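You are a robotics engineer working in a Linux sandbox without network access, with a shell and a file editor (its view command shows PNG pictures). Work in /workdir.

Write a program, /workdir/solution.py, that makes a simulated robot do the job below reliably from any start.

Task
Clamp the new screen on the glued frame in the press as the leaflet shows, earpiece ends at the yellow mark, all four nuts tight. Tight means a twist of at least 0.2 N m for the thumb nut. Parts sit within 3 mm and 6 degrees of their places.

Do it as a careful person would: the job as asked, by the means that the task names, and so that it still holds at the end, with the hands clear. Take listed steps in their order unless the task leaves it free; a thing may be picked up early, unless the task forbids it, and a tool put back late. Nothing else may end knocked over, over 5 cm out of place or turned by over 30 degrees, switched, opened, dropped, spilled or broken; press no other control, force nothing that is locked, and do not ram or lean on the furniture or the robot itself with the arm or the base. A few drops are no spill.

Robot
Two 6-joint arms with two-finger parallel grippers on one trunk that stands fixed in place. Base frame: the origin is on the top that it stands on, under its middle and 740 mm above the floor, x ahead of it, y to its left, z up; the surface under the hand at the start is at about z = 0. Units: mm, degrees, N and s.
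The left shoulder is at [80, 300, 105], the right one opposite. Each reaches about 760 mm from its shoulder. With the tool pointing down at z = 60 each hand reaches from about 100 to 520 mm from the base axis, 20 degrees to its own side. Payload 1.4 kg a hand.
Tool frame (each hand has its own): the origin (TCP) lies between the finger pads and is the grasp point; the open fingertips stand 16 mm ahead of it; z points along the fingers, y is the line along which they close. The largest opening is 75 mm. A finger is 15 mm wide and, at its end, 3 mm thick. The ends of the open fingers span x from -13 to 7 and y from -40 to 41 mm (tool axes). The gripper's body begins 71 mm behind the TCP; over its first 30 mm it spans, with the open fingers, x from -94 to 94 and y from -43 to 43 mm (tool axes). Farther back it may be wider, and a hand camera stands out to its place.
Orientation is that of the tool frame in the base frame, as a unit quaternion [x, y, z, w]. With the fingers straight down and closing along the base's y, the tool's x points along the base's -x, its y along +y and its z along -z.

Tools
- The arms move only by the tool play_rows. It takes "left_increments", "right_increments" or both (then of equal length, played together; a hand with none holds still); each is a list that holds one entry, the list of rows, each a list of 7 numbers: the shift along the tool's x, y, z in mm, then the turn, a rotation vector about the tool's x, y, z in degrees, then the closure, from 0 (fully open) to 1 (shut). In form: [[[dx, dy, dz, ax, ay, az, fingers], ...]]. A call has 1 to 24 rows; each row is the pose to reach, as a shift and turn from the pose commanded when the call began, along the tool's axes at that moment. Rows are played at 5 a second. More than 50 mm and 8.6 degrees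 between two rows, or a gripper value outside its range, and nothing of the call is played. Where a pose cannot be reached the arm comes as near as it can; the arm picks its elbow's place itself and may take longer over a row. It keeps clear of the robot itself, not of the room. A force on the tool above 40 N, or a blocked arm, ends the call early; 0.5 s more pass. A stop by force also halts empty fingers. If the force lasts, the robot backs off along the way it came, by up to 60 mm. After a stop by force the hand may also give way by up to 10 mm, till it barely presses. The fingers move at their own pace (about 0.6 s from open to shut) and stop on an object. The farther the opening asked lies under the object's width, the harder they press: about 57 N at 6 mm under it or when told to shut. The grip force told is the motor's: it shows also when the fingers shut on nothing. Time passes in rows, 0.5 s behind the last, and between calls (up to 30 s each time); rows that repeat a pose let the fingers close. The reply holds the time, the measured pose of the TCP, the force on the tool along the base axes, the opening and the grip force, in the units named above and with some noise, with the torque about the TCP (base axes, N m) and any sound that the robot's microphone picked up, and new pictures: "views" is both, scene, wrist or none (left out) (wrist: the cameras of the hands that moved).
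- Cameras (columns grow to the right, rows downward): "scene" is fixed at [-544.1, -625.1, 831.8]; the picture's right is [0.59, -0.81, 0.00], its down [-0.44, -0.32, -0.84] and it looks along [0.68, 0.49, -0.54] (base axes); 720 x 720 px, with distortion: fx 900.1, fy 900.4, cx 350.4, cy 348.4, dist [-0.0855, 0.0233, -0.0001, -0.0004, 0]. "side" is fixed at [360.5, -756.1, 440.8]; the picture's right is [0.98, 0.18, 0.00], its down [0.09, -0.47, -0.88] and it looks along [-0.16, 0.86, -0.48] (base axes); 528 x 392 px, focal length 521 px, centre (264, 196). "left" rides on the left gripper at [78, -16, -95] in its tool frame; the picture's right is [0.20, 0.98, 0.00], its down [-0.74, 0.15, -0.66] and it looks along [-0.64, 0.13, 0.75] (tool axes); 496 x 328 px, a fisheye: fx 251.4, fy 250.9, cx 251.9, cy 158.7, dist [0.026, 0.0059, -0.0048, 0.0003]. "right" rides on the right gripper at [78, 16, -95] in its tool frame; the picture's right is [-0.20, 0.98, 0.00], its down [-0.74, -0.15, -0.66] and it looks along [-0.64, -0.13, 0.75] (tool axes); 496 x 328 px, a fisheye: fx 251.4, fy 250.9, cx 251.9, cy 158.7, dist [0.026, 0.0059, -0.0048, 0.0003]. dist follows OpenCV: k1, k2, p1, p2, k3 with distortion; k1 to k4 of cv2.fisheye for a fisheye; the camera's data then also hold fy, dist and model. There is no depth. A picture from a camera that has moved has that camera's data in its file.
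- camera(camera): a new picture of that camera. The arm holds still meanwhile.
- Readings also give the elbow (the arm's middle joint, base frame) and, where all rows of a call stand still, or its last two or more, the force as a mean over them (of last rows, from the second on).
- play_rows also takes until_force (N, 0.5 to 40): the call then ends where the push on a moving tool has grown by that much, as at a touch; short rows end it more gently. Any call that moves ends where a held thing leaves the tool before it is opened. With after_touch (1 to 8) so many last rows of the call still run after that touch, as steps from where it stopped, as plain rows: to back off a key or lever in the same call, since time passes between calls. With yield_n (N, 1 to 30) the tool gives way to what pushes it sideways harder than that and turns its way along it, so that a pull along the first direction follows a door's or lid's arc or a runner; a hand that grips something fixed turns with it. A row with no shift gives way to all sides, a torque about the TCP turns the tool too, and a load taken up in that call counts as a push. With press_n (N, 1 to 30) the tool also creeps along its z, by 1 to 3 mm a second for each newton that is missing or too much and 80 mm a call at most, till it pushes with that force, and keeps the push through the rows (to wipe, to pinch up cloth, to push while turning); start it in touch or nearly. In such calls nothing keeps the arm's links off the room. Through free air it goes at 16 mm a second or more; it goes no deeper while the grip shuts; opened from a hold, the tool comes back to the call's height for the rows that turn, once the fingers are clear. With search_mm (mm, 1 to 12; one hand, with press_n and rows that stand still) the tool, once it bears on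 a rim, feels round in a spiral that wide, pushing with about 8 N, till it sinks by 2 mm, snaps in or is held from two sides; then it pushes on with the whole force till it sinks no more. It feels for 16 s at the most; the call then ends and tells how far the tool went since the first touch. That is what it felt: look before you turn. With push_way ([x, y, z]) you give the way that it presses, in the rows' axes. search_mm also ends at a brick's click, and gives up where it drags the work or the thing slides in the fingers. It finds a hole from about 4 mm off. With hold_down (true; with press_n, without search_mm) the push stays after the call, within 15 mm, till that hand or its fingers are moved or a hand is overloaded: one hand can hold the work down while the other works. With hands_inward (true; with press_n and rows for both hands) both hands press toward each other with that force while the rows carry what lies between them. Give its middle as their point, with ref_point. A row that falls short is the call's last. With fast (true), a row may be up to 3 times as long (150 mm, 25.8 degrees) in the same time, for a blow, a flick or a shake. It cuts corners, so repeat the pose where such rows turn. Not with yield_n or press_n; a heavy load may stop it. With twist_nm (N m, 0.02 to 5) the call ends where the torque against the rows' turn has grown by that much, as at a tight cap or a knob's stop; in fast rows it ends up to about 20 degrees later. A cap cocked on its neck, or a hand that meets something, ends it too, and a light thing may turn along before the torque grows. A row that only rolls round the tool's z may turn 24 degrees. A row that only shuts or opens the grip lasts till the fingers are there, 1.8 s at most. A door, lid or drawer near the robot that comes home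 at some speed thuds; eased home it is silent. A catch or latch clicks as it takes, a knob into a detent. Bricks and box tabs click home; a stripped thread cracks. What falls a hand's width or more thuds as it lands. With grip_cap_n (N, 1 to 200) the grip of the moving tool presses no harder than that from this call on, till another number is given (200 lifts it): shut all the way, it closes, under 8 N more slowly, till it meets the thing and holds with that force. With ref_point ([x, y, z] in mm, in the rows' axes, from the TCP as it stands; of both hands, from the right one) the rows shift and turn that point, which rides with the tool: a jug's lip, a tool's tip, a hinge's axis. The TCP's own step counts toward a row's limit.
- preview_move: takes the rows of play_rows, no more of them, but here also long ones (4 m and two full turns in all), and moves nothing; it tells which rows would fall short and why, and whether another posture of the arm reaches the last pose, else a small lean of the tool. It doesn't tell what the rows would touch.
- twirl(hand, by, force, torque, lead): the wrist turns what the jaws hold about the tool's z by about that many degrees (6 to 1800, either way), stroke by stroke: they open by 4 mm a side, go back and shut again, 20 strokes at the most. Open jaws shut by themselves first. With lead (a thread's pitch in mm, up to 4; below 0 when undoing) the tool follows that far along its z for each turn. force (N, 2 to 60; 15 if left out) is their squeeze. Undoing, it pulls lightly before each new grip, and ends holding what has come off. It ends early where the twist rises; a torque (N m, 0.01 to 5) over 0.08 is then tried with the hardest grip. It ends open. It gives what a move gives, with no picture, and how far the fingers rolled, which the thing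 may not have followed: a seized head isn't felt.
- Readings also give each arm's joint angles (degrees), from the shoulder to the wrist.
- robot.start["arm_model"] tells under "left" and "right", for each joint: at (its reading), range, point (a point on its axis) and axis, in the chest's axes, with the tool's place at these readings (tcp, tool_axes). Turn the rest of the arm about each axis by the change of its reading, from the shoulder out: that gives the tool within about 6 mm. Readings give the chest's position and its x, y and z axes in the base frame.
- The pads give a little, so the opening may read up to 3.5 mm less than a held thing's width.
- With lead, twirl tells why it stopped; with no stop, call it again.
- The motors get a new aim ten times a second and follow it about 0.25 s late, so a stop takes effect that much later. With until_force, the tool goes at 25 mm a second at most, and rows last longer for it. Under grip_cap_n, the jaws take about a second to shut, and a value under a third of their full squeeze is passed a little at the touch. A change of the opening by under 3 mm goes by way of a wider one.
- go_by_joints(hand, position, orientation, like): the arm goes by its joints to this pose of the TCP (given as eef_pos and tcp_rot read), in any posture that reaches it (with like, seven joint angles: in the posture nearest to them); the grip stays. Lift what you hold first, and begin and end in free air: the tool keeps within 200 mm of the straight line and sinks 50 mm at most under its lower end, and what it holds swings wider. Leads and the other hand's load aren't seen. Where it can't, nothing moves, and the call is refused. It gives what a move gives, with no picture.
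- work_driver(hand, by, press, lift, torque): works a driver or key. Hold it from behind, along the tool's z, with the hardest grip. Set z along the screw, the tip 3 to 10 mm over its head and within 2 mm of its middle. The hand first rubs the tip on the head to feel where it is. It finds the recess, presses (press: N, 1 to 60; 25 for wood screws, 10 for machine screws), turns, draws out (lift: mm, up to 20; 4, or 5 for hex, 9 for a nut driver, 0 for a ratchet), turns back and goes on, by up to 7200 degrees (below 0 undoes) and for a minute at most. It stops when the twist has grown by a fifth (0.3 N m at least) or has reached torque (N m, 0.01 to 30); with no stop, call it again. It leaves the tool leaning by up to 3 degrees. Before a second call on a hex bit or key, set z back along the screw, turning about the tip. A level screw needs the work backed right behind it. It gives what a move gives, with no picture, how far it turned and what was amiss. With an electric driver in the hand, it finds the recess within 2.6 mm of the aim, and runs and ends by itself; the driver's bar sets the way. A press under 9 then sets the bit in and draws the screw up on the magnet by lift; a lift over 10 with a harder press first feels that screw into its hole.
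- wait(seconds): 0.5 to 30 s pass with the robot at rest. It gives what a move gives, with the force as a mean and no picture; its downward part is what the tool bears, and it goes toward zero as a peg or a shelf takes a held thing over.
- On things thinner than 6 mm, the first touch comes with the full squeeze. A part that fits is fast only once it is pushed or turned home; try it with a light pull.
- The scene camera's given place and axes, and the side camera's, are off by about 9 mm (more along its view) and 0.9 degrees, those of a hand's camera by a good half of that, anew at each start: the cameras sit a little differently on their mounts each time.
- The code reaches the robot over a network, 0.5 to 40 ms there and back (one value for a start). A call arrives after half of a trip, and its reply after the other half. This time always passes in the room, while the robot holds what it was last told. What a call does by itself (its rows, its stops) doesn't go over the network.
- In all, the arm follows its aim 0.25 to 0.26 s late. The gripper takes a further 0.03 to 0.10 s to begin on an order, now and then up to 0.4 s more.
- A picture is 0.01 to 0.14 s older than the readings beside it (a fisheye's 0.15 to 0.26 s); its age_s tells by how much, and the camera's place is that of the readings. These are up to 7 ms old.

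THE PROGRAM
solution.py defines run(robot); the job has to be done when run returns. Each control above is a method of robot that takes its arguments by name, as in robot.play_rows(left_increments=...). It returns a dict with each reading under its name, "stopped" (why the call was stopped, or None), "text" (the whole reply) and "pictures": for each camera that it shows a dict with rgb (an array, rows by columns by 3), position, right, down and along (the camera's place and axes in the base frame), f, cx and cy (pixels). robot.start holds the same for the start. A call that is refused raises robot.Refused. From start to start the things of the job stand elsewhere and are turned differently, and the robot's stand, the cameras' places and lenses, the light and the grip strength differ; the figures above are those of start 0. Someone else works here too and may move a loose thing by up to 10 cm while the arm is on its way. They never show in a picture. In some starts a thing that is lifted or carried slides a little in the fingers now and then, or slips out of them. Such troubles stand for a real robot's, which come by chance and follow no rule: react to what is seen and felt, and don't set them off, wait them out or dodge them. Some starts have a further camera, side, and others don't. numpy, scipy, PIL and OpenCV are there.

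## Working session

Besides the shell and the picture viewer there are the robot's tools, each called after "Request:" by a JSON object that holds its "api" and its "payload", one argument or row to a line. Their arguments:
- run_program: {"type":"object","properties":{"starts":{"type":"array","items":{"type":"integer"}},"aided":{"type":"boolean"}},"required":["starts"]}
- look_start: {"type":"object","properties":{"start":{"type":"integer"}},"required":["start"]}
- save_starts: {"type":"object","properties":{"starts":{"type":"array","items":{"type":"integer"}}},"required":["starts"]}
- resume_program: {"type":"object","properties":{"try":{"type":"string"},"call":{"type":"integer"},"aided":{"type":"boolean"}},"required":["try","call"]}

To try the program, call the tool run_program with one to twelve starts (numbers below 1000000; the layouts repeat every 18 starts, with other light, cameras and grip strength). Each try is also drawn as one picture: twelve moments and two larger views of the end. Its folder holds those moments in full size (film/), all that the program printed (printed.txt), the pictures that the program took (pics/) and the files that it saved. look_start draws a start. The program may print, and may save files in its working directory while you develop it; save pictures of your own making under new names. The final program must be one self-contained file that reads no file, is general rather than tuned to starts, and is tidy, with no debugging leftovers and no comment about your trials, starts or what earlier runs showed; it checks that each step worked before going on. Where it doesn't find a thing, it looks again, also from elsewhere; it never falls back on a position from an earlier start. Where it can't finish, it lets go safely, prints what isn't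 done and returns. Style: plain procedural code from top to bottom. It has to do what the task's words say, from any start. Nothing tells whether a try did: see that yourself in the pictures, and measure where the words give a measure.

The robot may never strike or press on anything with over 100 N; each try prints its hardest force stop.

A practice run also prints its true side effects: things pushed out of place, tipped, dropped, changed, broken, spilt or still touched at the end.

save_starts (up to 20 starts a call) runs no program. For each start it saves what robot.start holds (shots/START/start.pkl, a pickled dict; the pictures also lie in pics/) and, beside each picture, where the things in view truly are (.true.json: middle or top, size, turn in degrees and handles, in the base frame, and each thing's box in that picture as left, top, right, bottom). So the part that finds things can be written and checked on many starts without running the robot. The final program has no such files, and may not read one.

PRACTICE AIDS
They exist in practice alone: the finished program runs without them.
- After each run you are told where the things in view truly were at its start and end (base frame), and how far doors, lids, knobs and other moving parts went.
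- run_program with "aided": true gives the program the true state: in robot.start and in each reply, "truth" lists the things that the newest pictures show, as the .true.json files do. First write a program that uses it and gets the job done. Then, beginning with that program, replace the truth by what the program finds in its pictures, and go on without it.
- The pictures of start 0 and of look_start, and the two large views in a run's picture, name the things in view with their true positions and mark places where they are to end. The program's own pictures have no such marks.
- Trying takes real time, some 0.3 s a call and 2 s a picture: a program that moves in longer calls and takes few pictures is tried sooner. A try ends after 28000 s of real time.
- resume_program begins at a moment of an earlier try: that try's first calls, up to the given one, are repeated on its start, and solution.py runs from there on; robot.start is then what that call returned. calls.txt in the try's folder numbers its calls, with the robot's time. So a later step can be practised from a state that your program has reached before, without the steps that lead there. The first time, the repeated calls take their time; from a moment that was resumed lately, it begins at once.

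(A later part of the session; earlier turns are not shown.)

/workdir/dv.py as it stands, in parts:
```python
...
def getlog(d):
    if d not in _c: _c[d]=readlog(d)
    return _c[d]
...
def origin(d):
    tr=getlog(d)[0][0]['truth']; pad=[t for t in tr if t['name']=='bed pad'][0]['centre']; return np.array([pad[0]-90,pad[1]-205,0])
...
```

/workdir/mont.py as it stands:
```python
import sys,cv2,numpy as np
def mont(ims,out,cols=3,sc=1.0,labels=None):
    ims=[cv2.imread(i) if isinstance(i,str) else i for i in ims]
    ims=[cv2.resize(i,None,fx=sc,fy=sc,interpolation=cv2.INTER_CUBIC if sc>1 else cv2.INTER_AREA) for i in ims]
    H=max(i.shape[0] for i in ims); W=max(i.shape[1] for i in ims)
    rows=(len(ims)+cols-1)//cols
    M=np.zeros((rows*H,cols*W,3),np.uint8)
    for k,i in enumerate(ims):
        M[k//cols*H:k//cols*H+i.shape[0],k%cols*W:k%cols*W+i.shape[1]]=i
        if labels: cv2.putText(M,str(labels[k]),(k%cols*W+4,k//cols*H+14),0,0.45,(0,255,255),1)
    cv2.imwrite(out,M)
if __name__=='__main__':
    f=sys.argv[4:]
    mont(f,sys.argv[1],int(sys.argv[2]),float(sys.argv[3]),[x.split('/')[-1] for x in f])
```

View /workdir/runs/020_start16/film.png

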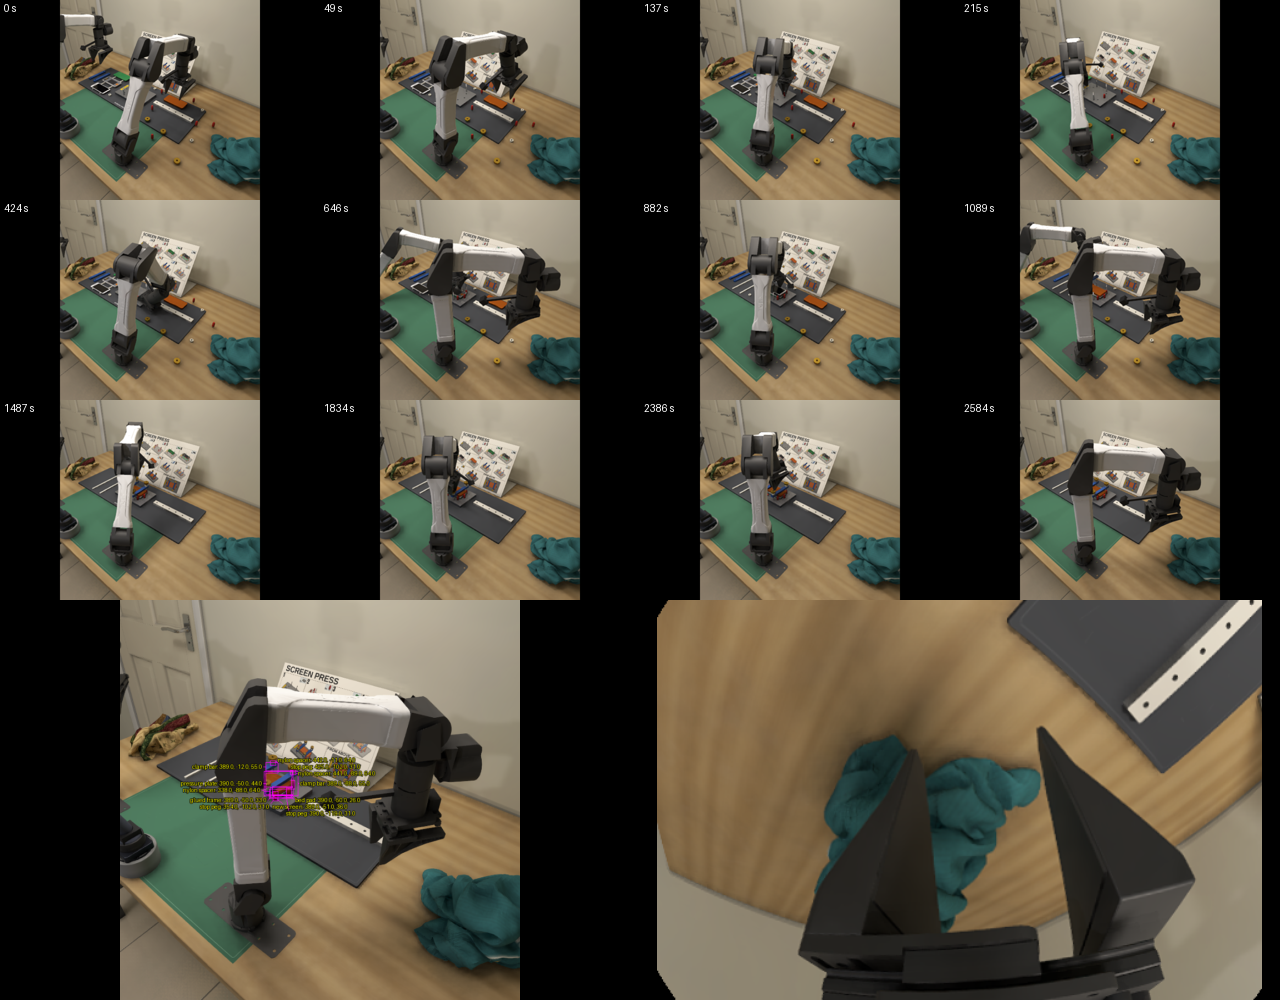

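```bash
cd /workdir && for s in 16 4; do echo "#### $s"; awk '/^glued frame/{f=1} /^pressure plate/{f=0} f' runs/020_start$s/notes.txt | grep -v "travel\|close fit" | cut -c1-150 | sed 's/  */ /g'; done
```

```text
#### 16
glued frame left [ -0.11 204.98 18.5 ] 1.0 True 2.16
 bearings 196 219 [ 0.22 -0.28 -0.44] [ 0.13 -0.01 0.1 ]
 settle [1.82 0.69 0.81] [ 0.1 -0.01 -0.05 -0.05 0.05 0.01]
 settle [1.31 0.1 1.91] [ 0.14 -0.09 -0.12 -0.07 0.05 -0.05]
 settle [1.82 0.21 2.22] [ 0.19 -0.11 -0.29 0.03 0.04 0.01]
 grip 57.0 [-0.3 -0.2 0.3] 75 tilt 21.0 True 1.61
 held 98 188 0.46 [ 1.26 -0.06 -1.21 -0. -0.13 0.14] slid 0.5 [-2.67 0.04 0.79 -0.19 0.68 -0.03] 
 bearings 130 147 [ 0.04 -0.23 0.16] [0.18 0.06 0.12]
 goal [ 0. 0. 33.5] 3.33
 held 151 187 0.74 [ 0.27 -0.05 -0.4 0.12 -0.03 0.11] slid 0.74 [ 0.34 -0.07 -0.54 0.13 -0.02 0.11] 
 bearings 104 104 [ 0.32 0.18 -0.38] [-0.11 0. -0.06]
 settle [ 1.41 -1.47 5.53] [ 0.18 -0.21 -0.93 0.24 0.03 0.12]
 settle [ 0.03 -0.66 2.47] [ 0.17 -0.36 -0.92 0.2 0.06 0.15]
 settle [-0.36 -0.16 1.11] [ 0.14 -0.45 -0.86 0.16 0.02 0.08]
 held 137 187 0.66 [ 0.05 -0.07 -0.03 0.11 -0.04 0.1 ] slid 0.67 [ 0.03 -0.07 0.01 0.11 -0.04 0.1 ] 
 bearings 122 123 [ 0.1 -0.83 -0.17] [-0.09 0.04 0.05]
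 rehearsed [-0.84 -1.29 23.67] [0.67 1.03]
 rehearsed [-0.23 -0.23 23.87] [0.86 1.21]
 poke [-0.35 -0.55 3.15] [0.86 1.21] [-0.4 0.3 2.6]
 held 138 187 0.66 [-0.01 -0.07 -0.01 0.15 0.01 0.09] slid 0.67 [-0.04 -0.06 0.02 0.15 -0.01 0.09] 
 bearings 105 109 [ 0.3 -0.64 -0.22] [-0.03 -0.03 0.07]
 poke [-0.07 0.75 3.1 ] [1.06 1.54] [ 2.1 -0.2 5.5]
 held 148 187 0.72 [-0.02 -0.06 0.01 0.15 -0.02 0.1 ] slid 0.72 [-0.02 -0.06 0.01 0.15 -0.02 0.1 ] 
 bearings 123 124 [ 0.79 0.14 -0.23] [-0.09 0.05 -0.03]
 poke [0.8 0.58 3.24] [1.11 1.09] [1.1 0. 2.4]
 held 150 187 0.73 [ 0.01 -0.07 -0.01 0.14 0.01 0.1 ] slid 0.74 [-0.01 -0.06 0.03 0.14 0.01 0.09] 
 bearings 108 109 [ 0.2 -0.5 0.17] [-0.08 0.01 0.08]
 poke [-0.47 -0.23 2.97] [0.62 0.75] [ 1.8 -0.5 3.7]
 held 147 187 0.72 [-0.01 -0.06 0.01 0.14 -0.01 0.08] slid 0.72 [ 0.02 -0.07 -0.04 0.14 -0.01 0.08] 
 bearings 119 122 [ 0.76 0.03 -0.09] [-0.08 -0.02 -0.08]
 poke [0.82 0.55 3.18] [0.9 0.88] [1.3 0.1 3. ]
 held 138 187 0.67 [ 0.01 -0.07 -0.02 0.15 0.01 0.09] slid 0.67 [ 0.02 -0.07 -0.01 0.14 0.02 0.09] 
 bearings 110 113 [ 0.57 0.1 -0.21] [ 0.02 -0.03 0.01]
 poke [ 0.77 -0.02 3.14] [0.41 0.55] [ 0.6 -1.1 4.5]
 held 102 198 0.47 [ 0.12 -0.11 -0.02 0.05 -0.02 0.15] slid 0.53 [-4.37 -0.01 2.32 -0.03 0.56 0.03] 
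 bearings 107 109 [ 0.64 -0.05 -0.5 ] [-0.03 0.01 -0.04]
 poke [-0.03 -0.44 3.32] [-0.06 0.56] [ 1. -0.9 3.5]
 held 99 192 0.47 [ 0.02 -0.08 0.03 0.03 -0.03 0.14] slid 0.52 [-4.49 -0.04 2.18 -0.04 0.46 0.04] 
 bearings 120 122 [ 0.6 -0.19 0.15] [-0.03 -0.02 0.02]
 poke [-0.16 -0.22 2.96] [-0.04 0.82] [ 0.6 -0.6 3.4]
 goal [ 0. 0. 33.5] 9.32
 held 148 188 0.72 [-0.14 -0.07 -0.03 0.13 0.06 0.1 ] slid 0.73 [-0.14 -0.07 -0.03 0.13 0.06 0.1 ] 
 bearings 105 105 [ 0.54 0.21 -0.67] [-0.03 -0.07 0.04]
 settle [-1.32 -0.27 0.09] [ 0.06 -0.55 -0.61 0.09 -0. 0.05]
 held 131 192 0.62 [ 0.03 -0.1 -0.02 0.1 -0.02 0.12] slid 0.61 [ 0.02 -0.09 0.02 0.1 -0.01 0.12] 
 bearings 106 107 [ 0.46 -0.02 -0.2 ] [-0.02 0.07 0.02]
 rehearsed [-0.56 -0.31 23. ] [0.45 0.24]
 rehearsed [ 0.15 -0.73 25.19] [0.33 0.83]
 poke [-0.76 -0.21 2.99] [0.33 0.83] [ 1.4 -0.5 4. ]
 held 149 189 0.71 [-0.03 -0.08 0.04 0.15 0.01 0.11] slid 0.72 [-0.06 -0.07 0.1 0.15 0.01 0.11] 
 bearings 123 125 [ 0.74 -0.11 -0.18] [-0.03 0.04 0.04]
 poke [-1.05 -0.24 2.77] [0.79 0.96] [-0.2 0.3 4.2]
 held 150 187 0.73 [-0.01 -0.07 0. 0.14 -0.02 0.1 ] slid 0.73 [-0.01 -0.07 0. 0.14 -0.02 0.1 ] 
 bearings 119 121 [ 0.68 0.22 -0.08] [-0.07 -0.07 -0.1 ]
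 poke [-0.44 -0.76 2.79] [1.42 1.1 ] [ 0.7 -0.1 3.5]
 held 112 198 0.51 [ 0.04 -0.1 -0. 0.06 -0.02 0.15] slid 0.53 [-4.23 -0.01 2.38 -0.04 0.76 0.03] 
 bearings 117 122 [ 1.04 0.44 -0.24] [-0.11 -0.01 -0.02]
 poke [0.95 0.34 2.81] [1.68 1.56] [ 1.5 -0.4 4.4]
 held 148 187 0.72 [-0.04 -0.07 0. 0.13 0.03 0.09] slid 0.73 [-0.04 -0.07 -0. 0.13 0.02 0.09] 
 bearings 113 116 [ 0.37 -0.14 -0.14] [-0.04 0.04 0.07]
 poke [-0.52 0.46 2.83] [1.12 1.35] [ 1.1 -0.1 3.7]
 held 147 188 0.71 [ 0.01 -0.08 -0.02 0.16 0.01 0.11] slid 0.71 [-0.01 -0.07 0.05 0.15 0.02 0.11] 
 bearings 123 124 [ 0.99 -0.03 0.12] [-0.08 -0.04 0.01]
 poke [0.18 0.61 2.73] [1.43 1.08] [ 0.5 -0.1 3.5]
 held 100 198 0.46 [ 0.15 -0.1 0. 0.03 -0.05 0.16] slid 0.51 [-4.21 -0.01 2.33 0.02 0.76 0.01] 
 bearings 116 118 [ 0.7 0.35 -0.16] [-0.03 0. -0.03]
 poke [0.84 0.83 2.39] [1.32 0.71] [ 0.8 -0.2 4.9]
 bearings 152 155 [-0.18 0.06 -0.69] [-0.06 -0.07 -0.07]
 sits [-1.37 -0.9 0.74] [-0.22 -0.07 1.02] 0.84 144 0.95
== call 418 t 736.5 02:37:10 cpu 59
new screen right [-90.04 204.77 17. ] 1.0 True 4.49
 bearings 30 38 [ 0.27 -0.61 0.27] [ 0.05 0.16 -0. ]
 settle [-1.31 1.19 1.92] [ 0.06 -0.15 0.11 -0.12 -0.04 0.05]
 settle [-1.1 0.82 3.03] [ 0.11 -0.26 0.04 -0.03 -0.05 0.07]
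 settle [-0.7 0.63 3.44] [ 0.14 -0.37 -0.06 0.09 -0.07 0.08]
 grip 56.9 [ 0.5 1.5 -0.2] 75 tilt 21.0 True 3.96
 held 173 204 0.76 [-1.39 -0.02 0.06 0.07 0.37 0.03] slid 0.76 [-1.45 -0.03 0.19 0.08 0.38 0.03] 
 bearings 19 22 [ 0.27 -0.61 0.27] [ 0.05 0.16 -0. ]
 goal [ 0. 0. 37.] 2.95
 held 163 204 0.69 [-0.03 -0.05 0.16 0.09 -0.08 0.06] slid 0.69 [ 0.07 -0.04 0.14 0.11 -0.12 0.03] 
 bearings 74 74 [0.11 0.8 0.49] [-0.04 0.1 -0.16]
 settle [ 1.34 -1.34 0.08] [-0.12 -0.44 0.05 -0.09 -0.16 -0.15]
 held 163 204 0.7 [-0.05 -0.06 0.04 0.1 0.02 0.05] slid 0.7 [-0.07 -0.06 0.1 0.11 0.02 0.05] 
 bearings 73 74 [0.06 0.64 0.06] [-0.13 -0.01 -0.19]
 rehearsed [-0.63 -1.32 15.98] [0.51 1.06]
 rehearsed [ 0.12 -0.01 16.08] [0.41 1.06]
 poke [-0.98 0.79 7.05] [0.41 1.06] [1.4 0. 8. ]
 held 162 205 0.68 [ 0.15 -0.08 -0.05 0.04 -0.04 0.04] slid 0.69 [ 0.18 -0.08 -0.06 0.05 -0.06 0.03] 
 bearings 72 72 [ 0.94 -0.33 0.2 ] [-0.09 0.12 -0.01]
 poke [ 0.38 -0.26 6.32] [1. 0.59] [0.9 0.6 8.5]
 held 155 204 0.65 [-0.22 -0.03 0.15 0.11 0.03 -0.02] slid 0.66 [-0.22 -0.04 0.21 0.09 0.02 -0.01] 
 bearings 73 74 [0.43 0.01 0.08] [-0.07 0.02 0.02]
 poke [ 0.12 -0.2 6.62] [0.77 0.75] [ 2.2 -0.3 7.2]
 held 163 205 0.69 [ 0.27 -0.08 -0.18 0.04 -0.03 0.04] slid 0.69 [ 0.3 -0.07 -0.24 0.06 -0.03 0.04] 
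 bearings 71 73 [ 0.72 -0.05 0.09] [-0.07 -0. -0.03]
 poke [ 0.35 -1.18 6.85] [0.7 0.87] [1.1 0.3 5.7]
 held 134 205 0.53 [-0.27 -0.09 -1.22 0.06 -1.64 0.09] slid 0.56 [-5.03 -0.04 1.34 0.15 -0.52 -0.03] 
 bearings 69 72 [ 0.61 -0.01 0.38] [-0.15 0. -0.04]
 poke [-0.65 -0.26 7.4 ] [0.49 1.58] [ 0.9 -0.6 6.3]
 held 127 205 0.51 [-0.5 -0.3 -0.46 0.26 -1.04 0.43] slid 0.72 [ 0.34 -0.08 1.18 0.13 1.62 0.04] SLID
 bearings 69 71 [ 0.63 -0.39 0.18] [0.02 0.07 0.07]
 poke [-0.35 1.57 6.38] [0.88 1.74] [-1.1 -0.1 5.7]
 held 163 205 0.68 [-0.28 -0.08 0.1 0.08 0.1 0.05] slid 0.69 [-0.27 -0.09 0.16 0.07 0.09 0.05] 
 bearings 70 72 [0.24 0.07 0.18] [-0.14 0.02 -0.06]
 poke [0.7 0.42 6.79] [1.1 0.79] [0.6 0.3 6.7]
 held 167 203 0.72 [ 0.21 -0.06 -0.44 0.02 -0.44 0.05] slid 0.73 [ 0.21 -0.05 -0.46 0.05 -0.44 0.04] 
 bearings 72 72 [0.3 0.45 0.39] [-0.07 0.08 -0.14]
 poke [-0.23 -0.93 6.94] [0.68 0.54] [0.8 0. 6.7]
 goal [ 0. 0. 37.] 8.93
 held 146 205 0.59 [-0.26 -0.05 -0.64 -0.04 -0.7 0.12] slid 0.61 [-0.56 -0.01 -0.51 0.07 -0.67 0.01] 
 bearings 62 62 [ 0.61 -0.82 -0.55] [0.03 0.04 0.06]
 settle [-1.11 0.86 -2.6 ] [ 0.07 -0.25 0.07 -0.1 -0.1 0.05]
 settle [0.57 0.8 1.06] [ 0.09 -0.23 -0.06 -0.06 -0.09 0.03]
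 held 156 203 0.69 [ 0.35 -0.06 0.63 0. 0.75 0.06] slid 0.69 [ 0.32 -0.07 0.74 -0. 0.77 0.07] 
 bearings 70 71 [ 0.65 -0.69 -0.12] [ 0.06 0.01 -0. ]
 rehearsed [-1.71 -0.01 14.75] [1.37 0.01]
 rehearsed [-0.31 0.7 15.54] [ 1.62 -0.55]
 poke [ 0.16 -0.26 6.98] [ 1.62 -0.55] [-0.6 -0.4 6. ]
 held 141 205 0.6 [ 0.03 -0.06 0.33 0.12 0.23 0.06] slid 0.6 [-0.02 -0.08 0.41 0.1 0.22 0.07] 
 bearings 71 73 [ 0.61 -0.26 0.36] [-0.02 0.06 -0.02]
 poke [0.54 0.97 6.17] [ 1.52 -0.39] [0.2 0.6 7.5]
 held 157 205 0.67 [-0.16 -0.02 -0.85 -0.01 -0.97 0.01] slid 0.68 [-0.07 -0.01 -1.1 -0. -0.99 0.02] 
 bearings 70 72 [ 0.93 -0.11 0.11] [0. 0.04 0.09]
 poke [ 0.52 -0.89 7.28] [ 1.19 -0.98] [ 0.3 -0.2 6.8]
 held 166 206 0.72 [ 0.21 -0.06 0.8 0.17 0.96 0.06] slid 0.73 [ 0.12 -0.08 1.03 0.16 0.99 0.06] 
 bearings 70 71 [ 0.72 -0.21 0.22] [-0.14 0.04 0.05]
 poke [-0.78 0.23 6.21] [ 0.88 -0.44] [0. 0.2 6.1]
 held 160 205 0.69 [-0.09 -0.08 0.11 0.08 0.01 0.08] slid 0.7 [-0.09 -0.07 0.13 0.09 0.01 0.08] 
 bearings 72 73 [ 0.69 -0.63 0.04] [-0.01 0.06 0.06]
 poke [-0.46 0.19 6.37] [ 1.35 -0.58] [-0.4 -0.6 7.4]
 held 159 204 0.68 [-0.11 -0.06 -0.19 0.09 -0.25 0.06] slid 0.69 [-0.07 -0.06 -0.24 0.1 -0.27 0.04] 
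 bearings 70 72 [0.43 0.41 0.34] [-0.1 0.01 -0.11]
 poke [-0.18 0.01 6.46] [ 1.63 -0.7 ] [-1.1 -0.9 6.1]
 held 158 206 0.67 [-0.01 -0.04 -0.69 -0.07 -0.67 0.03] slid 0.67 [ 0.07 -0.03 -0.87 -0.08 -0.69 0.03] 
 bearings 69 72 [ 0.59 -0.06 -0.1 ] [-0. 0.05 -0.01]
 poke [ 0.79 -0.73 7.4 ] [ 1.73 -0.7 ] [1. 0.3 7.5]
 held 158 205 0.69 [ 0.24 -0.06 0.78 0.18 0.94 0.04] slid 0.7 [ 0.15 -0.07 1.01 0.18 0.95 0.05] 
 bearings 70 71 [ 0.5 -0.69 0.12] [-0.07 0.07 0.05]
 poke [-0.31 0.04 6.28] [ 1.26 -0.26] [-0.1 0.3 6.8]
 goal [ 0. 0. 37.] 14.91
 held 127 204 0.49 [-0.72 -0.03 -1. 0. -1.46 0.09] slid 0.54 [-5.16 -0.03 1.51 0.07 -0.41 0.06] 
 bearings 73 73 [ 0.22 0.27 -0.4 ] [ 0.07 0.07 -0.08]
 settle [ 0.84 1.19 -0.88] [ 0.14 0.12 -0.48 0.1 -0.07 -0. ]
 held 159 204 0.69 [ 0.73 -0.06 0.88 0.09 1.42 0.07] slid 0.7 [ 0.66 -0.07 1.05 0.09 1.45 0.07] 
 bearings 71 72 [ 0.54 -0.7 -0.58] [-0.02 -0.02 0.04]
 rehearsed [-0.81 0.38 14.25] [ 0.64 -0.3 ]
 rehearsed [-0.2 1.04 14.7 ] [ 0.8 -1.14]
 poke [0.03 0.75 6.83] [ 0.8 -1.14] [-1. 0.8 7.1]
 held 159 205 0.67 [-0.25 -0.03 -0.69 -0.04 -0.92 0.04] slid 0.67 [-0.33 -0.03 -0.73 -0.06 -0.92 0.05] 
 bearings 71 73 [ 0.67 -0.06 0.24] [-0.08 -0.01 0. ]
 poke [ 0.5 -0.26 7.37] [ 0.79 -1.59] [ 1.1 -0.2 7.2]
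 held 155 205 0.58 [-0.04 -0.01 -0.53 -0.07 -0.52 0.08] slid 0.59 [-4.46 -0.04 2.08 0.04 0.53 0.07] 
 bearings 70 71 [ 0.59 -0.56 0.03] [-0.06 0.07 0.06]
 poke [ 0.85 -0.93 7.1 ] [ 0.49 -1.44] [-0.4 -0.4 6.2]
 held 159 204 0.7 [ 0.37 -0.03 1.16 0.2 1.49 0.08] slid 0.71 [ 0.21 -0.06 1.52 0.2 1.5 0.07] 
 bearings 68 70 [ 0.76 -0.33 0.21] [-0.06 0.1 0.06]
 poke [-1.39 0.5 6.29] [-0.02 -0.88] [-1.7 0. 7.8]
 held 161 203 0.71 [-0.2 -0.04 -0.13 0.09 -0.38 0.06] slid 0.72 [-0.19 -0.04 -0.14 0.07 -0.39 0.05] 
 bearings 68 70 [ 0.58 -0.53 -0.03] [-0.07 0.04 0.09]
 poke [-0.07 0.87 6.51] [ 0.82 -1.18] [-0.7 0.7 8. ]
 held 157 206 0.67 [-0.07 -0.03 -0.52 -0.05 -0.53 0.06] slid 0.68 [-0.05 -0.02 -0.62 -0.04 -0.54 0.06] 
 bearings 69 71 [ 0.58 -0.15 0.32] [0.07 0.06 0.03]
 poke [0.25 0.57 6.95] [ 0.86 -1.7 ] [-0.8 -1. 6.3]
 held 148 205 0.57 [-0.12 -0.03 -0.48 -0.05 -0.61 0.11] slid 0.58 [-4.48 -0.05 2.09 0.08 0.42 0.05] 
 bearings 68 70 [ 0.56 -0.48 -0.01] [-0.01 0.03 -0.01]
 poke [ 1.68 -0.55 7.41] [ 0.71 -2.04] [-0.6 -0.7 7.6]
 held 168 205 0.73 [ 0.34 -0.07 1.22 0.11 1.47 0.08] slid 0.74 [ 0.23 -0.08 1.5 0.13 1.51 0.08] 
 bearings 70 71 [ 0.47 -0.02 0.1 ] [-0.04 0.02 -0.06]
 poke [-1.3 0.94 6.51] [-0.29 -1.71] [-0.5 -0.1 8.3]
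 goal [ 0. 0. 37.] 20.9
 set down inf [-90.22 206.07 17. ] 1.0
 held 179 205 0.78 [-0.24 -0.05 0.15 0.33 0.24 0.16] slid 0.79 [-0.27 -0.07 0.24 0.32 0.24 0.17] 
 bearings 18 20 [ 0.47 -0.02 0.1 ] [-0.04 0.02 -0.06]
 settle [-1.3 0.13 3.37] [ 0.15 -0.51 0.09 -0.2 -0.2 0.03]
 settle [0.51 0.77 3.58] [ 0.12 -0.57 -0.26 0.03 -0.3 0.03]
 settle [0.32 0.4 0.29] [ 0.15 -0.61 -0.21 -0.08 -0.11 0.05]
 settle [-0.21 -1.33 -3.48] [ 0.13 -0.52 0. -0.12 -0.16 -0.01]
 settle [-0.33 -1.38 -0.98] [ 0.1 -0.47 -0.03 0.16 -0.19 -0. ]
 settle [ 1.18 1.29 -0.13] [ 0.08 -0.39 -0.14 0.09 -0.17 0. ]
 bearings 35 42 [-0.27 0.48 -0.54] [ 0.03 -0.01 -0.23]
== call 541 t 945.8 02:43:40 cpu 68
new screen left [-91.55 203.66 17. ] 1.0 True 6.15
 bearings 173 224 [-0.15 0.28 0.63] [ 0.08 -0.07 -0.13]
 settle [ 2.37 -0.82 2.13] [-0. -0.07 -0.11 -0.05 0. 0.08]
 settle [ 0.48 -0.12 1.25] [ 0.03 -0.17 -0.11 -0.04 0.05 0.18]
 settle [-0.51 0.08 0.27] [ 0.07 -0.22 -0.08 -0.02 0.14 0.17]
 grip 57.0 [-1.6 -0.2 0.6] 75 tilt 40.0 True 5.6
 held 175 197 0.77 [-1.14 0.03 0.72 0. 0.11 -0.12] slid 0.77 [-1.3 0.07 1.05 -0.04 0.14 -0.11] 
 bearings 77 115 [-4.73 2.04 1.92] [ 1.12 -0.07 -0.92]
 goal [ 0. 0. 37.] 3.81
 held 172 199 0.77 [ 0.7 0.07 -0.96 0.04 0.39 0.09] slid 0.78 [-0.68 0.07 0.19 0.03 0.55 0.03] 
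 bearings 60 65 [-0.37 0.22 -0.74] [-0.24 0.02 -0.05]
 settle [ 0.18 -1.24 3.32] [ 0.01 -0.47 -0.05 -0.23 0.1 0.1 ]
 settle [ 0.18 -0.74 3.05] [-0.01 -0.68 -0.04 -0.29 0.08 0.07]
 settle [ 0.28 -0.53 2.18] [-0.03 -0.74 -0.12 -0.25 0.05 0.05]
 held 166 197 0.72 [-0.75 0.01 0.97 -0. -0.46 -0.1 ] slid 0.71 [-2.61 0.05 2.92 -0.13 -0.27 -0.09] 
 bearings 55 69 [ 0.38 0.08 -0.21] [-0.06 -0.04 -0.11]
 rehearsed [-1.99 -0.45 18.14] [1.6 0.36]
 rehearsed [-1.01 -0.51 18.45] [2.41 0.76]
 poke [-0.23 -0.7 3.5 ] [2.41 0.76] [ 1.1 -0.3 -0.1]
 held 159 198 0.71 [-0.15 0.02 0.31 -0.03 0.01 -0.07] slid 0.72 [-1.85 0.03 1.95 -0.12 0.19 -0.07] 
 bearings 55 69 [ 0.17 -0.03 0.34] [-0.11 -0.07 -0.21]
 poke [-0.3 0. 3.47] [2.55 1.18] [ 1.4 0.9 -0.7]
 bearings 133 140 [-2.18 -0.49 1.62] [-0.01 0.04 -0.04]
 sits [-1.34 -0.55 0.28] [-0.3 -0.16 2. ] 0.98 153 0.83
== call 573 t 1007.0 02:44:51 cpu 72
#### 4
glued frame left [ 0.11 205.06 18.5 ] 1.0 True 1.32
 bearings 24 35 [ 0.28 -0.34 -0.44] [0.09 0.06 0.06]
 bearings 199 221 [ 1.79 0.36 -1.36] [-0.2 0.02 -0.08]
 settle [ 0.54 -0.24 0.6 ] [-0.05 0.02 -0.07 0.05 -0.03 -0.03]
 grip 57.4 [-1.2 -0.5 1.5] 75 tilt 14.0 True 0.77
 held 176 222 0.74 [-0.57 -0.06 -0.59 -0.03 0.01 0.28] slid 0.75 [-0.53 -0.07 -0.67 -0.03 0.02 0.27] 
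 bearings 119 133 [ 0.61 0.08 -0.6 ] [-0.22 0. -0.19]
 goal [ 0. 0. 33.5] 2.7
 held 152 222 0.64 [ 0.04 -0.03 -0.12 0.04 -0.05 0.26] slid 0.63 [ 0.03 -0.03 -0.1 0.05 -0.04 0.26] 
 bearings 98 101 [ 0.97 0.52 -0.66] [ 0.11 -0.04 -0.19]
 settle [-0.64 -0.39 0.14] [-0.09 -0.05 -0. 0.01 -0.01 -0.02]
 held 138 223 0.58 [ 0.01 -0.01 -0.03 0.07 -0.06 0.23] slid 0.58 [ 0.02 -0.01 -0.04 0.06 -0.06 0.23] 
 bearings 118 119 [ 1.19 0.3 -0.71] [ 0.11 0.02 -0.21]
 rehearsed [-1.27 0.63 19.1 ] [ 1.01 -0.5 ]
 rehearsed [-0.58 -0.08 19.6 ] [ 1.48 -0.44]
 poke [-1.29 -0.23 1.34] [ 1.48 -0.44] [-0.3 0.9 8.7]
 held 153 222 0.64 [ 0.04 -0.02 -0. 0.08 0.07 0.24] slid 0.64 [ 0.03 -0.02 0.04 0.08 0.08 0.24] 
 bearings 120 120 [ 1.24 0.37 -0.31] [ 0.03 -0.03 -0.14]
 poke [ 0.44 -0.94 1.22] [ 2.25 -0.3 ] [0.6 0. 5.3]
 held 131 222 0.56 [ 0.01 -0.04 0. 0.14 0.04 0.26] slid 0.56 [ 0.01 -0.04 0.01 0.14 0.05 0.26] 
 bearings 117 119 [ 1.23 0.24 -0.65] [ 0.01 0.07 -0.22]
 poke [0.55 1.61 1.43] [1.99 0.27] [ 0.4 -0.6 7.5]
 held 149 222 0.63 [-0.01 -0.02 0.02 0.14 -0.02 0.24] slid 0.63 [-0.04 -0.01 0.07 0.11 -0.02 0.24] 
 bearings 118 118 [ 0.84 -0.01 -0.36] [ 0.18 0.03 -0. ]
 poke [0.42 0.6 1.38] [ 1.66 -0.7 ] [ 0.2 -0.2 5.6]
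 bearings 145 147 [ 0.21 -0.06 -0.34] [ 0.07 0.03 -0.05]
 sits [0.17 0.06 0.78] [-0.02 -0.24 0.02] 0.88 148 0.97
== call 287 t 534.0 02:31:58 cpu 41
new screen left [-90.74 205.04 17. ] 1.0 True 3.26
 bearings 127 148 [-0.54 0.24 0.24] [-0.01 -0.18 0.15]
 settle [-0.15 -0.23 -0.35] [ 0.02 0.02 0.01 -0.01 0.05 0. ]
 grip 56.6 [0. 0.5 0.3] 75 tilt 7.0 True 2.72
 held 177 202 0.81 [-1.22 -0.08 0.19 0.04 0.18 0.04] slid 0.81 [-1.23 -0.07 0.24 0.02 0.18 0.05] 
 bearings 89 106 [-0.14 -0.02 0.9 ] [-0.32 -0.08 -0.11]
 goal [ 0. 0. 37.] 2.7
 held 175 202 0.8 [-0. -0.04 0.13 0.01 -0.03 0. ] slid 0.81 [-0.02 -0.03 0.17 0. -0.03 0.01] 
 bearings 113 115 [ 0.75 0.47 -0.56] [ 0.06 -0.18 -0.14]
 settle [-0.29 0.31 0.58] [-0.01 -0.14 0.14 -0.08 -0.01 0.07]
 held 166 202 0.76 [ 0.01 -0.03 -0.04 0.03 -0. -0. ] slid 0.76 [-0. -0.02 0.01 0.02 -0.01 -0. ] 
 bearings 117 118 [ 1.24 0.21 -0.36] [ 0.1 -0.1 -0.06]
 rehearsed [-2.11 0.71 13.77] [ 1.68 -0.57]
 rehearsed [-0.1 -0.49 13.68] [ 1.77 -0.18]
 poke [0.68 1. 3.43] [ 1.77 -0.18] [ 0.2 -0.3 4.9]
 held 172 202 0.76 [-0.01 -0.02 0.05 0.02 0.01 -0. ] slid 0.76 [-0.04 -0.02 0.11 0.01 0.01 -0. ] 
 bearings 120 121 [ 0.29 -0.38 -0.13] [0.08 0.02 0.22]
 poke [ 0.13 -1.14 2.91] [ 1.36 -0.78] [ 0. -1.4 5.7]
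 held 174 202 0.78 [ 0.01 -0.02 -0.01 -0. 0.01 -0.02] slid 0.78 [ 0.02 -0.02 -0.01 -0. 0.02 -0.02] 
 bearings 119 121 [ 1.52 0.27 -0.31] [ 0.13 -0.03 -0.16]
 poke [-0.84 0.58 3.06] [ 1.28 -0.09] [ 0.3 -0.4 4.4]
 held 176 202 0.78 [-0.04 -0.01 0.07 -0.03 -0. -0.02] slid 0.78 [-0.07 -0. 0.15 -0.04 -0.01 -0.02] 
 bearings 119 120 [ 0.68 0.09 -0.31] [0.08 0.01 0.08]
 poke [-0.24 -1.47 3.04] [ 1.79 -0.44] [ 0. -0.7 4.4]
 held 171 202 0.78 [-0.05 -0.01 0.03 -0.05 -0.01 -0.02] slid 0.78 [-0.08 -0. 0.09 -0.04 -0.01 -0.02] 
 bearings 121 123 [0.3 0.03 0.04] [ 0.14 0.04 -0. ]
 poke [-0.48 -0.83 2.98] [1.93 0.44] [ 0.1 -0.4 3.7]
 bearings 141 146 [ 0.67 0.19 -0.44] [ 0.04 0.03 -0.08]
 sits [-0.21 -0.13 0.1 ] [0.1 0.01 1.6 ] 0.93 144 0.97
== call 320 t 586.2 02:33:51 cpu 43
```

```bash
cd /workdir && cat dv.py; cat > tr.py <<'EOF'
from dv import *
import sys
# truth trace in the press between two times
d,t0,t1=sys.argv[1],float(sys.argv[2]),float(sys.argv[3]); L,P=getlog(d); o=origin(d); prev=None
for e in L:
    if e['tag']!='play' or not t0<=e['t']<=t1: continue
    s=''
    for t in e.get('truth') or []:
        c=(np.array(t['centre'])-o).round().astype(int)
        if abs(c[0])<80 and abs(c[1])<110 and ('peg' not in t['name'] or t['tilt'] or c[2]!=31) and not any(n in t['name'] for n in sys.argv[4:]): s+=f" {t['name'].split()[-1]}{c.tolist()}t{t['tilt']}".replace(', ',',')+('' if 'peg' in t['name'] else f"y{t['yaw']:.0f}")
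    print(round(e['t']),e['h'][0],e['T'][:3,3].round(1),round(e['w'],1),e['F'].round(),s if s!=prev else '='); prev=s
EOF
```

```text
from lib import *
import lib,glob,re,os
from mont import mont
from PIL import Image
KN={k.name:k for k in KINDS}
def readlog(d):
    L=[]
    with open(f'runs/{d}/log.pkl','rb') as f:
        while True:
            try: L.append(pickle.load(f))
            except Exception: break
    files=[f for f in sorted(glob.glob(f'runs/{d}/pics/*.png'),key=lambda f:int(os.path.basename(f).split('_')[0])) if re.search('_(left|right).png',f) and not os.path.basename(f).startswith('000_')]
    P=[]
    for i,e in enumerate(L):
        if e['tag']=='pic': e['truth']=L[i-1].get('truth'); e['t']=L[i-1].get('t'); e['i']=i; P.append(e)
    if len(files)>len(P): files=files[-len(P):] if P and not np.array_equal(np.array(Image.open(files[0]))[100,100:140,:3],P[0]['sig']) else files
    for e,f in zip(P,files): e['file']=f; e['call']=int(os.path.basename(f).split('_')[0])
    return L,P
def view_of(e,state=None):
    restore(state or e['state']); arm=[a for a in ARMS if a.name==e['h']][0]; arm.joints=e['q']; arm.opening=e['w']
    return arm,make_view(arm,dict(e['pic'],rgb=np.array(Image.open(e['file']))[...,:3]))
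def crop(v,c,half=(60,60),sc=4,draw=(),gain=1.0):
    M=np.array([[sc,0,-sc*(c[0]-half[0])],[0,sc,-sc*(c[1]-half[1])]],float)
    im=cv2.warpAffine(np.clip(255*(np.clip(v.rgb*gain,0,255)/255)**0.8,0,255).astype(np.uint8)[...,::-1].copy(),M,(2*half[0]*sc,2*half[1]*sc),flags=cv2.INTER_CUBIC)
    for pts,col in draw:
        for p in pixels(v,apply(inverse(v.camera),pts)):
            q=M@[*p,1]
            if np.abs(q).max()<5000: cv2.circle(im,(int(round(q[0])),int(round(q[1]))),1,col,-1)
    return im
def tcp_px(v,p=(0,0,16)): return pixels(v,apply(inverse(v.arm.mount),[p]))[0]
def overlay(arm,v):
    d=[(np.vstack([ring(3,24,h,12) for h in HOLES]+[ring(3,STUD_TOP,s,12) for s in STUDS]),(0,255,0))]
    if arm.held:
        T=tool_pose(arm)@arm.held.pose; k=arm.held.kind
        d.append((sample_line(outline(apply(T,k.body),v.camera[:3,3]),2)[0],(255,255,0)))
        if k is PEG: d.append((apply(T,ring(2.5,-22,count=12)),(0,255,255)))
        for r,c in k.bores: d.append((apply(T,ring(r,k.half,c,12)),(0,255,255)))
    return d
def sheet(P,idx,half=(55,55),sc=3,cols=4,out='v/a.png',over=True,at=(0,0,16)):
    ims=[]
    for i in idx:
        arm,v=view_of(P[i]); ims.append(crop(v,tcp_px(v,at),half,sc,overlay(arm,v) if over else ()))
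    mont(ims,out,cols,1,[f"{i} t{P[i]['t']:.0f}" for i in idx])
_c={}
def getlog(d):
    if d not in _c: _c[d]=readlog(d)
    return _c[d]
def pic_after(d,t,n=0):
    return [e for e in getlog(d)[1] if e['t']>t][n]
def origin(d):
    tr=getlog(d)[0][0]['truth']; pad=[t for t in tr if t['name']=='bed pad'][0]['centre']; return np.array([pad[0]-90,pad[1]-205,0])
def truth(d,e,name):
    return [((np.array(t['centre'])-origin(d)).round().astype(int).tolist(),t['tilt'],int(t['yaw'])) for t in e['truth'] or [] if name in t['name']]
class Sheet:
    def __init__(s): s.ims=[]; s.lab=[]
    def add(s,d,t,p=None,n=0,half=(40,40),sc=4,name=None,over=False):
        e=pic_after(d,t,n); arm,v=view_of(e)
        c=tcp_px(v) if p is None else pixels(v,apply(inverse(v.camera),[p]))[0]
        s.ims.append(crop(v,c,half,sc,overlay(arm,v) if over else [(np.array([p],float),(0,255,0))] if p is not None else [])); s.lab.append(f"{d} t{e['t']:.0f}")
        if name: print(d,e['t'],truth(d,e,name))
        return arm,v
    def save(s,cols=3,out='v/a.png'): mont(s.ims,out,cols,1,s.lab)
```

```bash
cd /workdir && python tr.py 020_start4 545 590 pad | cut -c1-200; echo; python tr.py 020_start16 615 790 pad | grep -v "=$" | cut -c1-200
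```

```text
545 l [-90.1 207.8  30.9] 56.6 [0. 0. 0.]  frame[0,-1,34]t0y-90
546 l [-90.4 207.   75.9] 56.6 [-0.  0. -0.] =
547 l [-90.3 207.   75.9] 56.6 [-0.  1. -0.] =
551 l [  0.8   3.3 101.1] 56.6 [-0.  0. -0.]  frame[0,-1,34]t0y-90 screen[1,1,87]t1y-90
552 l [ 0.7  3.4 98.7] 56.6 [ 0. -0. -1.]  frame[0,-1,34]t0y-90 screen[1,1,85]t1y-90
554 l [ 0.3  3.3 77.5] 56.6 [ 0.  1. -1.]  frame[0,-1,34]t0y-90 screen[0,0,63]t0y-90
555 l [ 0.3  3.3 77.5] 56.6 [ 1. -0.  0.] =
558 l [-2.   4.3 64.8] 56.6 [0. 1. 0.]  frame[0,-1,34]t0y-90 screen[-2,1,50]t0y-90
560 l [ 0.   3.1 64.7] 56.6 [ 1. -0.  1.]  frame[0,-1,34]t0y-90 screen[0,-1,51]t0y-90
563 l [ 0.8  4.5 54.5] 56.6 [ 0. -0.  5.]  frame[0,-1,33]t0y-90 screen[0,0,40]t0y-90
564 l [-0.2  5.5 73.3] 56.6 [-0.  0. -1.]  frame[0,-1,34]t0y-90 screen[-1,0,59]t1y-90
565 l [-0.1  5.4 73.3] 56.6 [-1. -0. -1.] =
568 l [ 0.2  2.4 54. ] 56.6 [ 0. -1.  6.]  frame[0,-1,33]t0y-90 screen[1,0,40]t0y-90
569 l [-0.1  2.8 72.2] 56.6 [-1. -0. -1.]  frame[0,-1,34]t0y-90 screen[1,0,58]t1y-90
569 l [-0.   2.7 72.2] 56.6 [-0.  1. -1.] =
572 l [-0.8  4.2 54.1] 56.6 [ 0. -0.  4.]  frame[1,-1,33]t0y-90 screen[-1,-1,40]t0y-90 peg[-36,-52,31]t1
573 l [-2.6  5.  73.8] 56.6 [-1. -0. -1.]  frame[0,-1,34]t0y-88 screen[-3,0,59]t0y-90 peg[-37,51,32]t7 peg[-35,-52,32]t3 peg[36,50,32]t7
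574 l [-2.6  4.9 73.8] 56.6 [ 0. -0. -1.]  frame[0,-1,34]t0y-88 screen[-3,0,59]t0y-90 peg[-37,51,32]t7 peg[-36,-55,38]t12 peg[37,52,32]t5
577 l [-0.1  2.1 54.2] 56.6 [ 0. -1.  4.]  frame[0,-1,33]t0y-88 screen[0,-2,40]t0y-90 peg[0,-69,31]t1 peg[-37,51,32]t7 peg[-37,-71,30]t90
578 l [ 0.2  2.4 72.8] 56.6 [-0. -1. -1.]  frame[0,-1,34]t0y-88 screen[0,-2,58]t1y-90 peg[-37,51,32]t7 peg[-37,-71,30]t90
579 l [ 0.3  2.3 72.9] 56.6 [ 1.  0. -1.] =
582 l [-0.4  2.9 54.1] 56.6 [ 0. -0.  4.]  frame[0,-1,33]t0y-88 screen[0,0,40]t0y-90 peg[-37,51,32]t6 peg[-37,-71,30]t90
583 l [-0.5  2.8 54.4] 56.6 [-1. -0.  2.] =
584 l [-0.5  2.9 54.6] 64.9 [-0. -0.  1.]  frame[0,-1,34]t0y-88 screen[0,0,37]t0y-88 peg[36,-52,31]t1 peg[-37,51,32]t6 peg[-37,-71,30]t90
586 l [ -0.7   3.3 100.5] 64.9 [ 0. -0. -1.] =
586 l [  0.    2.8 101.6] 64.9 [ 0.  0. -1.] =

616 l [ -0.9 208.4  50.9] 74.8 [-0. -0.  0.] 
630 l [-2.1  1.1 88.9] 57.0 [ 2. -2.  1.]  frame[-2,-1,77]t0y-90
630 l [-2.6  1.5 87.1] 57.0 [ 1. -1.  0.]  frame[-3,-1,76]t0y-90
633 l [-1.4  3.6 70.7] 57.0 [-0. -1. -1.]  frame[-2,0,59]t1y-90
635 l [-0.   2.8 73.8] 57.0 [-0.  1. -1.]  frame[-1,-1,62]t0y-90
637 l [ 0.4  2.3 75.1] 57.0 [-0.  0. -0.]  frame[-1,-2,63]t0y-90
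640 l [-0.8  0.8 67.9] 57.0 [ 1. -1.  1.]  frame[0,-2,56]t0y-90
643 l [-0.2  1.9 68.1] 57.0 [ 0. -1. -1.]  frame[0,-1,56]t0y-90
646 l [-0.3  1.6 47.4] 57.0 [-0.  0.  3.]  frame[1,-2,37]t0y-90 peg[0,-69,31]t4
647 l [ 1.5  1.8 75.8] 57.0 [-2.  2. -2.]  frame[1,-2,64]t1y-90
648 l [ 1.1  1.3 76.3] 57.0 [-1.  2. -1.]  frame[1,-2,65]t1y-90
652 l [-0.1  2.8 47.3] 57.0 [ 2. -0.  6.]  frame[1,0,36]t0y-90 peg[36,-52,31]t1
653 l [ 0.1  3.9 69.9] 57.0 [-1.  0. -1.]  frame[0,0,58]t0y-90
654 l [-0.1  3.1 70.6] 57.0 [-0.  1. -2.]  frame[1,0,59]t0y-90
657 l [ 0.8  2.7 47.5] 57.0 [1. 0. 2.]  frame[1,-1,37]t0y-90
658 l [ 1.8  2.6 74.4] 57.0 [-3.  2. -2.]  frame[1,-1,63]t0y-90
659 l [ 2.1  2.9 75.3] 57.0 [-1.  0. -0.]  frame[2,-2,64]t0y-90
662 l [-0.4  1.9 47.2] 57.0 [ 2. -0.  4.]  frame[1,-1,36]t0y-90 peg[0,-69,31]t1
664 l [-0.1  1.8 72.3] 57.0 [-1.  1. -1.]  frame[1,-1,61]t0y-90
668 l [ 0.8  2.7 47.4] 57.0 [1. 0. 3.]  frame[1,-1,37]t1y-90 peg[37,-52,31]t4 peg[36,52,31]t1
669 l [ 1.3  3.  73.2] 57.0 [-1.  1. -1.]  frame[2,-1,62]t1y-90
673 l [ 0.8  2.1 47.4] 57.0 [ 1. -1.  4.]  frame[1,-1,37]t1y-90 peg[36,-52,31]t2 peg[36,52,31]t1
674 l [ 2.1  2.  74.5] 57.0 [-0.  1. -2.]  frame[2,-2,63]t1y-90
679 l [ 0.   1.6 47.5] 57.0 [ 1. -1.  4.]  frame[1,-2,37]t0y-90 peg[0,-70,31]t5
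680 l [ 1.1  2.7 71.7] 57.0 [ 0. -1. -1.]  frame[1,-2,59]t0y-90
684 l [-0.1  1.8 47.2] 57.0 [ 1. -1.  3.]  frame[0,-2,36]t0y-90 peg[0,-69,31]t4
685 l [ 1.6  2.5 73.5] 57.0 [1. 1. 1.]  frame[1,-2,62]t0y-90
687 l [  1.3   3.  108.1] 57.0 [-3.  2. -2.]  frame[0,-2,97]t1y-90
688 l [-1.9  3.1 88.6] 57.0 [ 1. -1.  0.]  frame[-2,0,77]t0y-90
691 l [ 1.4  2.3 76.1] 57.0 [ 1. -1. -0.]  frame[1,-1,64]t0y-90
694 l [-0.5  1.7 67.2] 57.0 [ 2. -2.  1.]  frame[0,-1,55]t0y-90
696 l [ 0.2  1.3 69.4] 57.0 [ 2. -1. -0.]  frame[1,-2,58]t1y-90
700 l [-0.7  1.9 47.2] 57.0 [ 1. -0.  4.]  frame[0,-1,36]t1y-90 peg[0,-69,31]t1
701 l [-0.8  3.9 69.9] 57.0 [-1.  2. -2.]  frame[-1,0,58]t0y-90
702 l [-0.7  2.6 70.8] 57.0 [-2. -0. -1.]  frame[-1,-1,59]t0y-90
705 l [-1.   1.8 47. ] 57.0 [-0.  0.  4.]  frame[0,-1,36]t0y-90 peg[0,-69,31]t2
706 l [-1.4  2.6 73.2] 57.0 [-0.  0. -2.]  frame[-1,-1,61]t0y-90
711 l [-0.4  1.3 47. ] 57.0 [ 1. -0.  4.]  frame[0,-2,36]t0y-90 peg[0,-70,31]t5
712 l [-0.3  1.2 71.4] 57.0 [-0.  2. -1.]  frame[0,-2,60]t0y-90
716 l [ 1.   2.4 47. ] 57.0 [ 2. -0.  4.]  frame[1,-1,36]t0y-90
717 l [ 2.4  3.1 72.1] 57.0 [-2.  2. -1.]  frame[1,-1,61]t0y-90
718 l [ 1.8  2.7 72.9] 57.0 [-0.  0. -0.]  frame[1,-2,61]t0y-90
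722 l [-0.5  2.6 47. ] 57.0 [ 1. -0.  4.]  frame[0,0,36]t0y-90
723 l [-1.2  3.1 70.3] 57.0 [-1.  0. -2.]  frame[-1,0,58]t0y-90
727 l [ 0.2  2.7 46.9] 57.0 [ 0. -0.  4.]  frame[1,-1,37]t0y-90
728 l [ 0.9  2.6 72.3] 57.0 [-1.  1. -3.]  frame[1,-1,61]t1y-90
732 l [ 0.9  2.8 46.7] 57.0 [ 1. -0.  5.]  frame[0,-2,36]t0y-90 peg[0,-69,31]t3
734 l [-0.2  2.2 47.6] 65.4 [ 0. -1.  1.]  frame[-1,-2,34]t0y-89 peg[0,-70,32]t5 peg[-38,52,33]t9
772 r [ -0.3 -12.9  90.6] 56.9 [1. 2. 0.]  frame[-1,-2,34]t0y-89 screen[-1,-1,80]t1y-90 peg[0,-70,32]t5 peg[-38,52,33]t9
773 r [ -0.9 -13.5  89.3] 56.9 [ 1.  1. -1.]  frame[-1,-2,34]t0y-89 screen[-2,-2,79]t1y-90 peg[0,-70,32]t5 peg[-38,52,33]t9
775 r [ -1.4 -11.8  74.1] 56.9 [-0. -0. -0.]  frame[-1,-2,34]t0y-89 screen[-1,0,64]t0y-90 peg[0,-70,32]t5 peg[-38,52,33]t9
779 r [ -0.7 -14.5  63.1] 56.9 [1. 0. 0.]  frame[-1,-2,34]t0y-89 screen[0,-4,54]t0y-90 peg[0,-70,32]t5 peg[-38,52,33]t9
781 r [  0.  -13.3  63.2] 56.9 [-1. -0.  1.]  frame[-1,-2,34]t0y-89 screen[2,-3,54]t1y-90 peg[0,-70,32]t5 peg[-38,52,33]t9
784 r [ -1.  -12.5  54.1] 56.9 [1. 0. 8.]  frame[-1,-2,34]t0y-89 screen[1,-2,45]t0y-90 peg[0,-70,31]t5 peg[-38,52,33]t9
785 r [ -1.1 -13.8  68.6] 56.9 [ 1.  1. -1.]  frame[-1,-2,34]t0y-89 screen[0,-3,58]t0y-90 peg[0,-70,31]t4 peg[-37,52,33]t9
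786 r [ -0.9 -13.6  69.7] 56.9 [ 1.  0. -1.]  frame[-1,-2,34]t0y-89 screen[0,-3,59]t0y-90 peg[0,-70,31]t4 peg[-37,52,33]t9
789 r [  0.3 -13.3  53.5] 56.9 [1. 1. 8.]  frame[-1,-2,33]t0y-89 screen[1,-3,45]t0y-90 peg[0,-69,31]t3 peg[-37,52,33]t8
```

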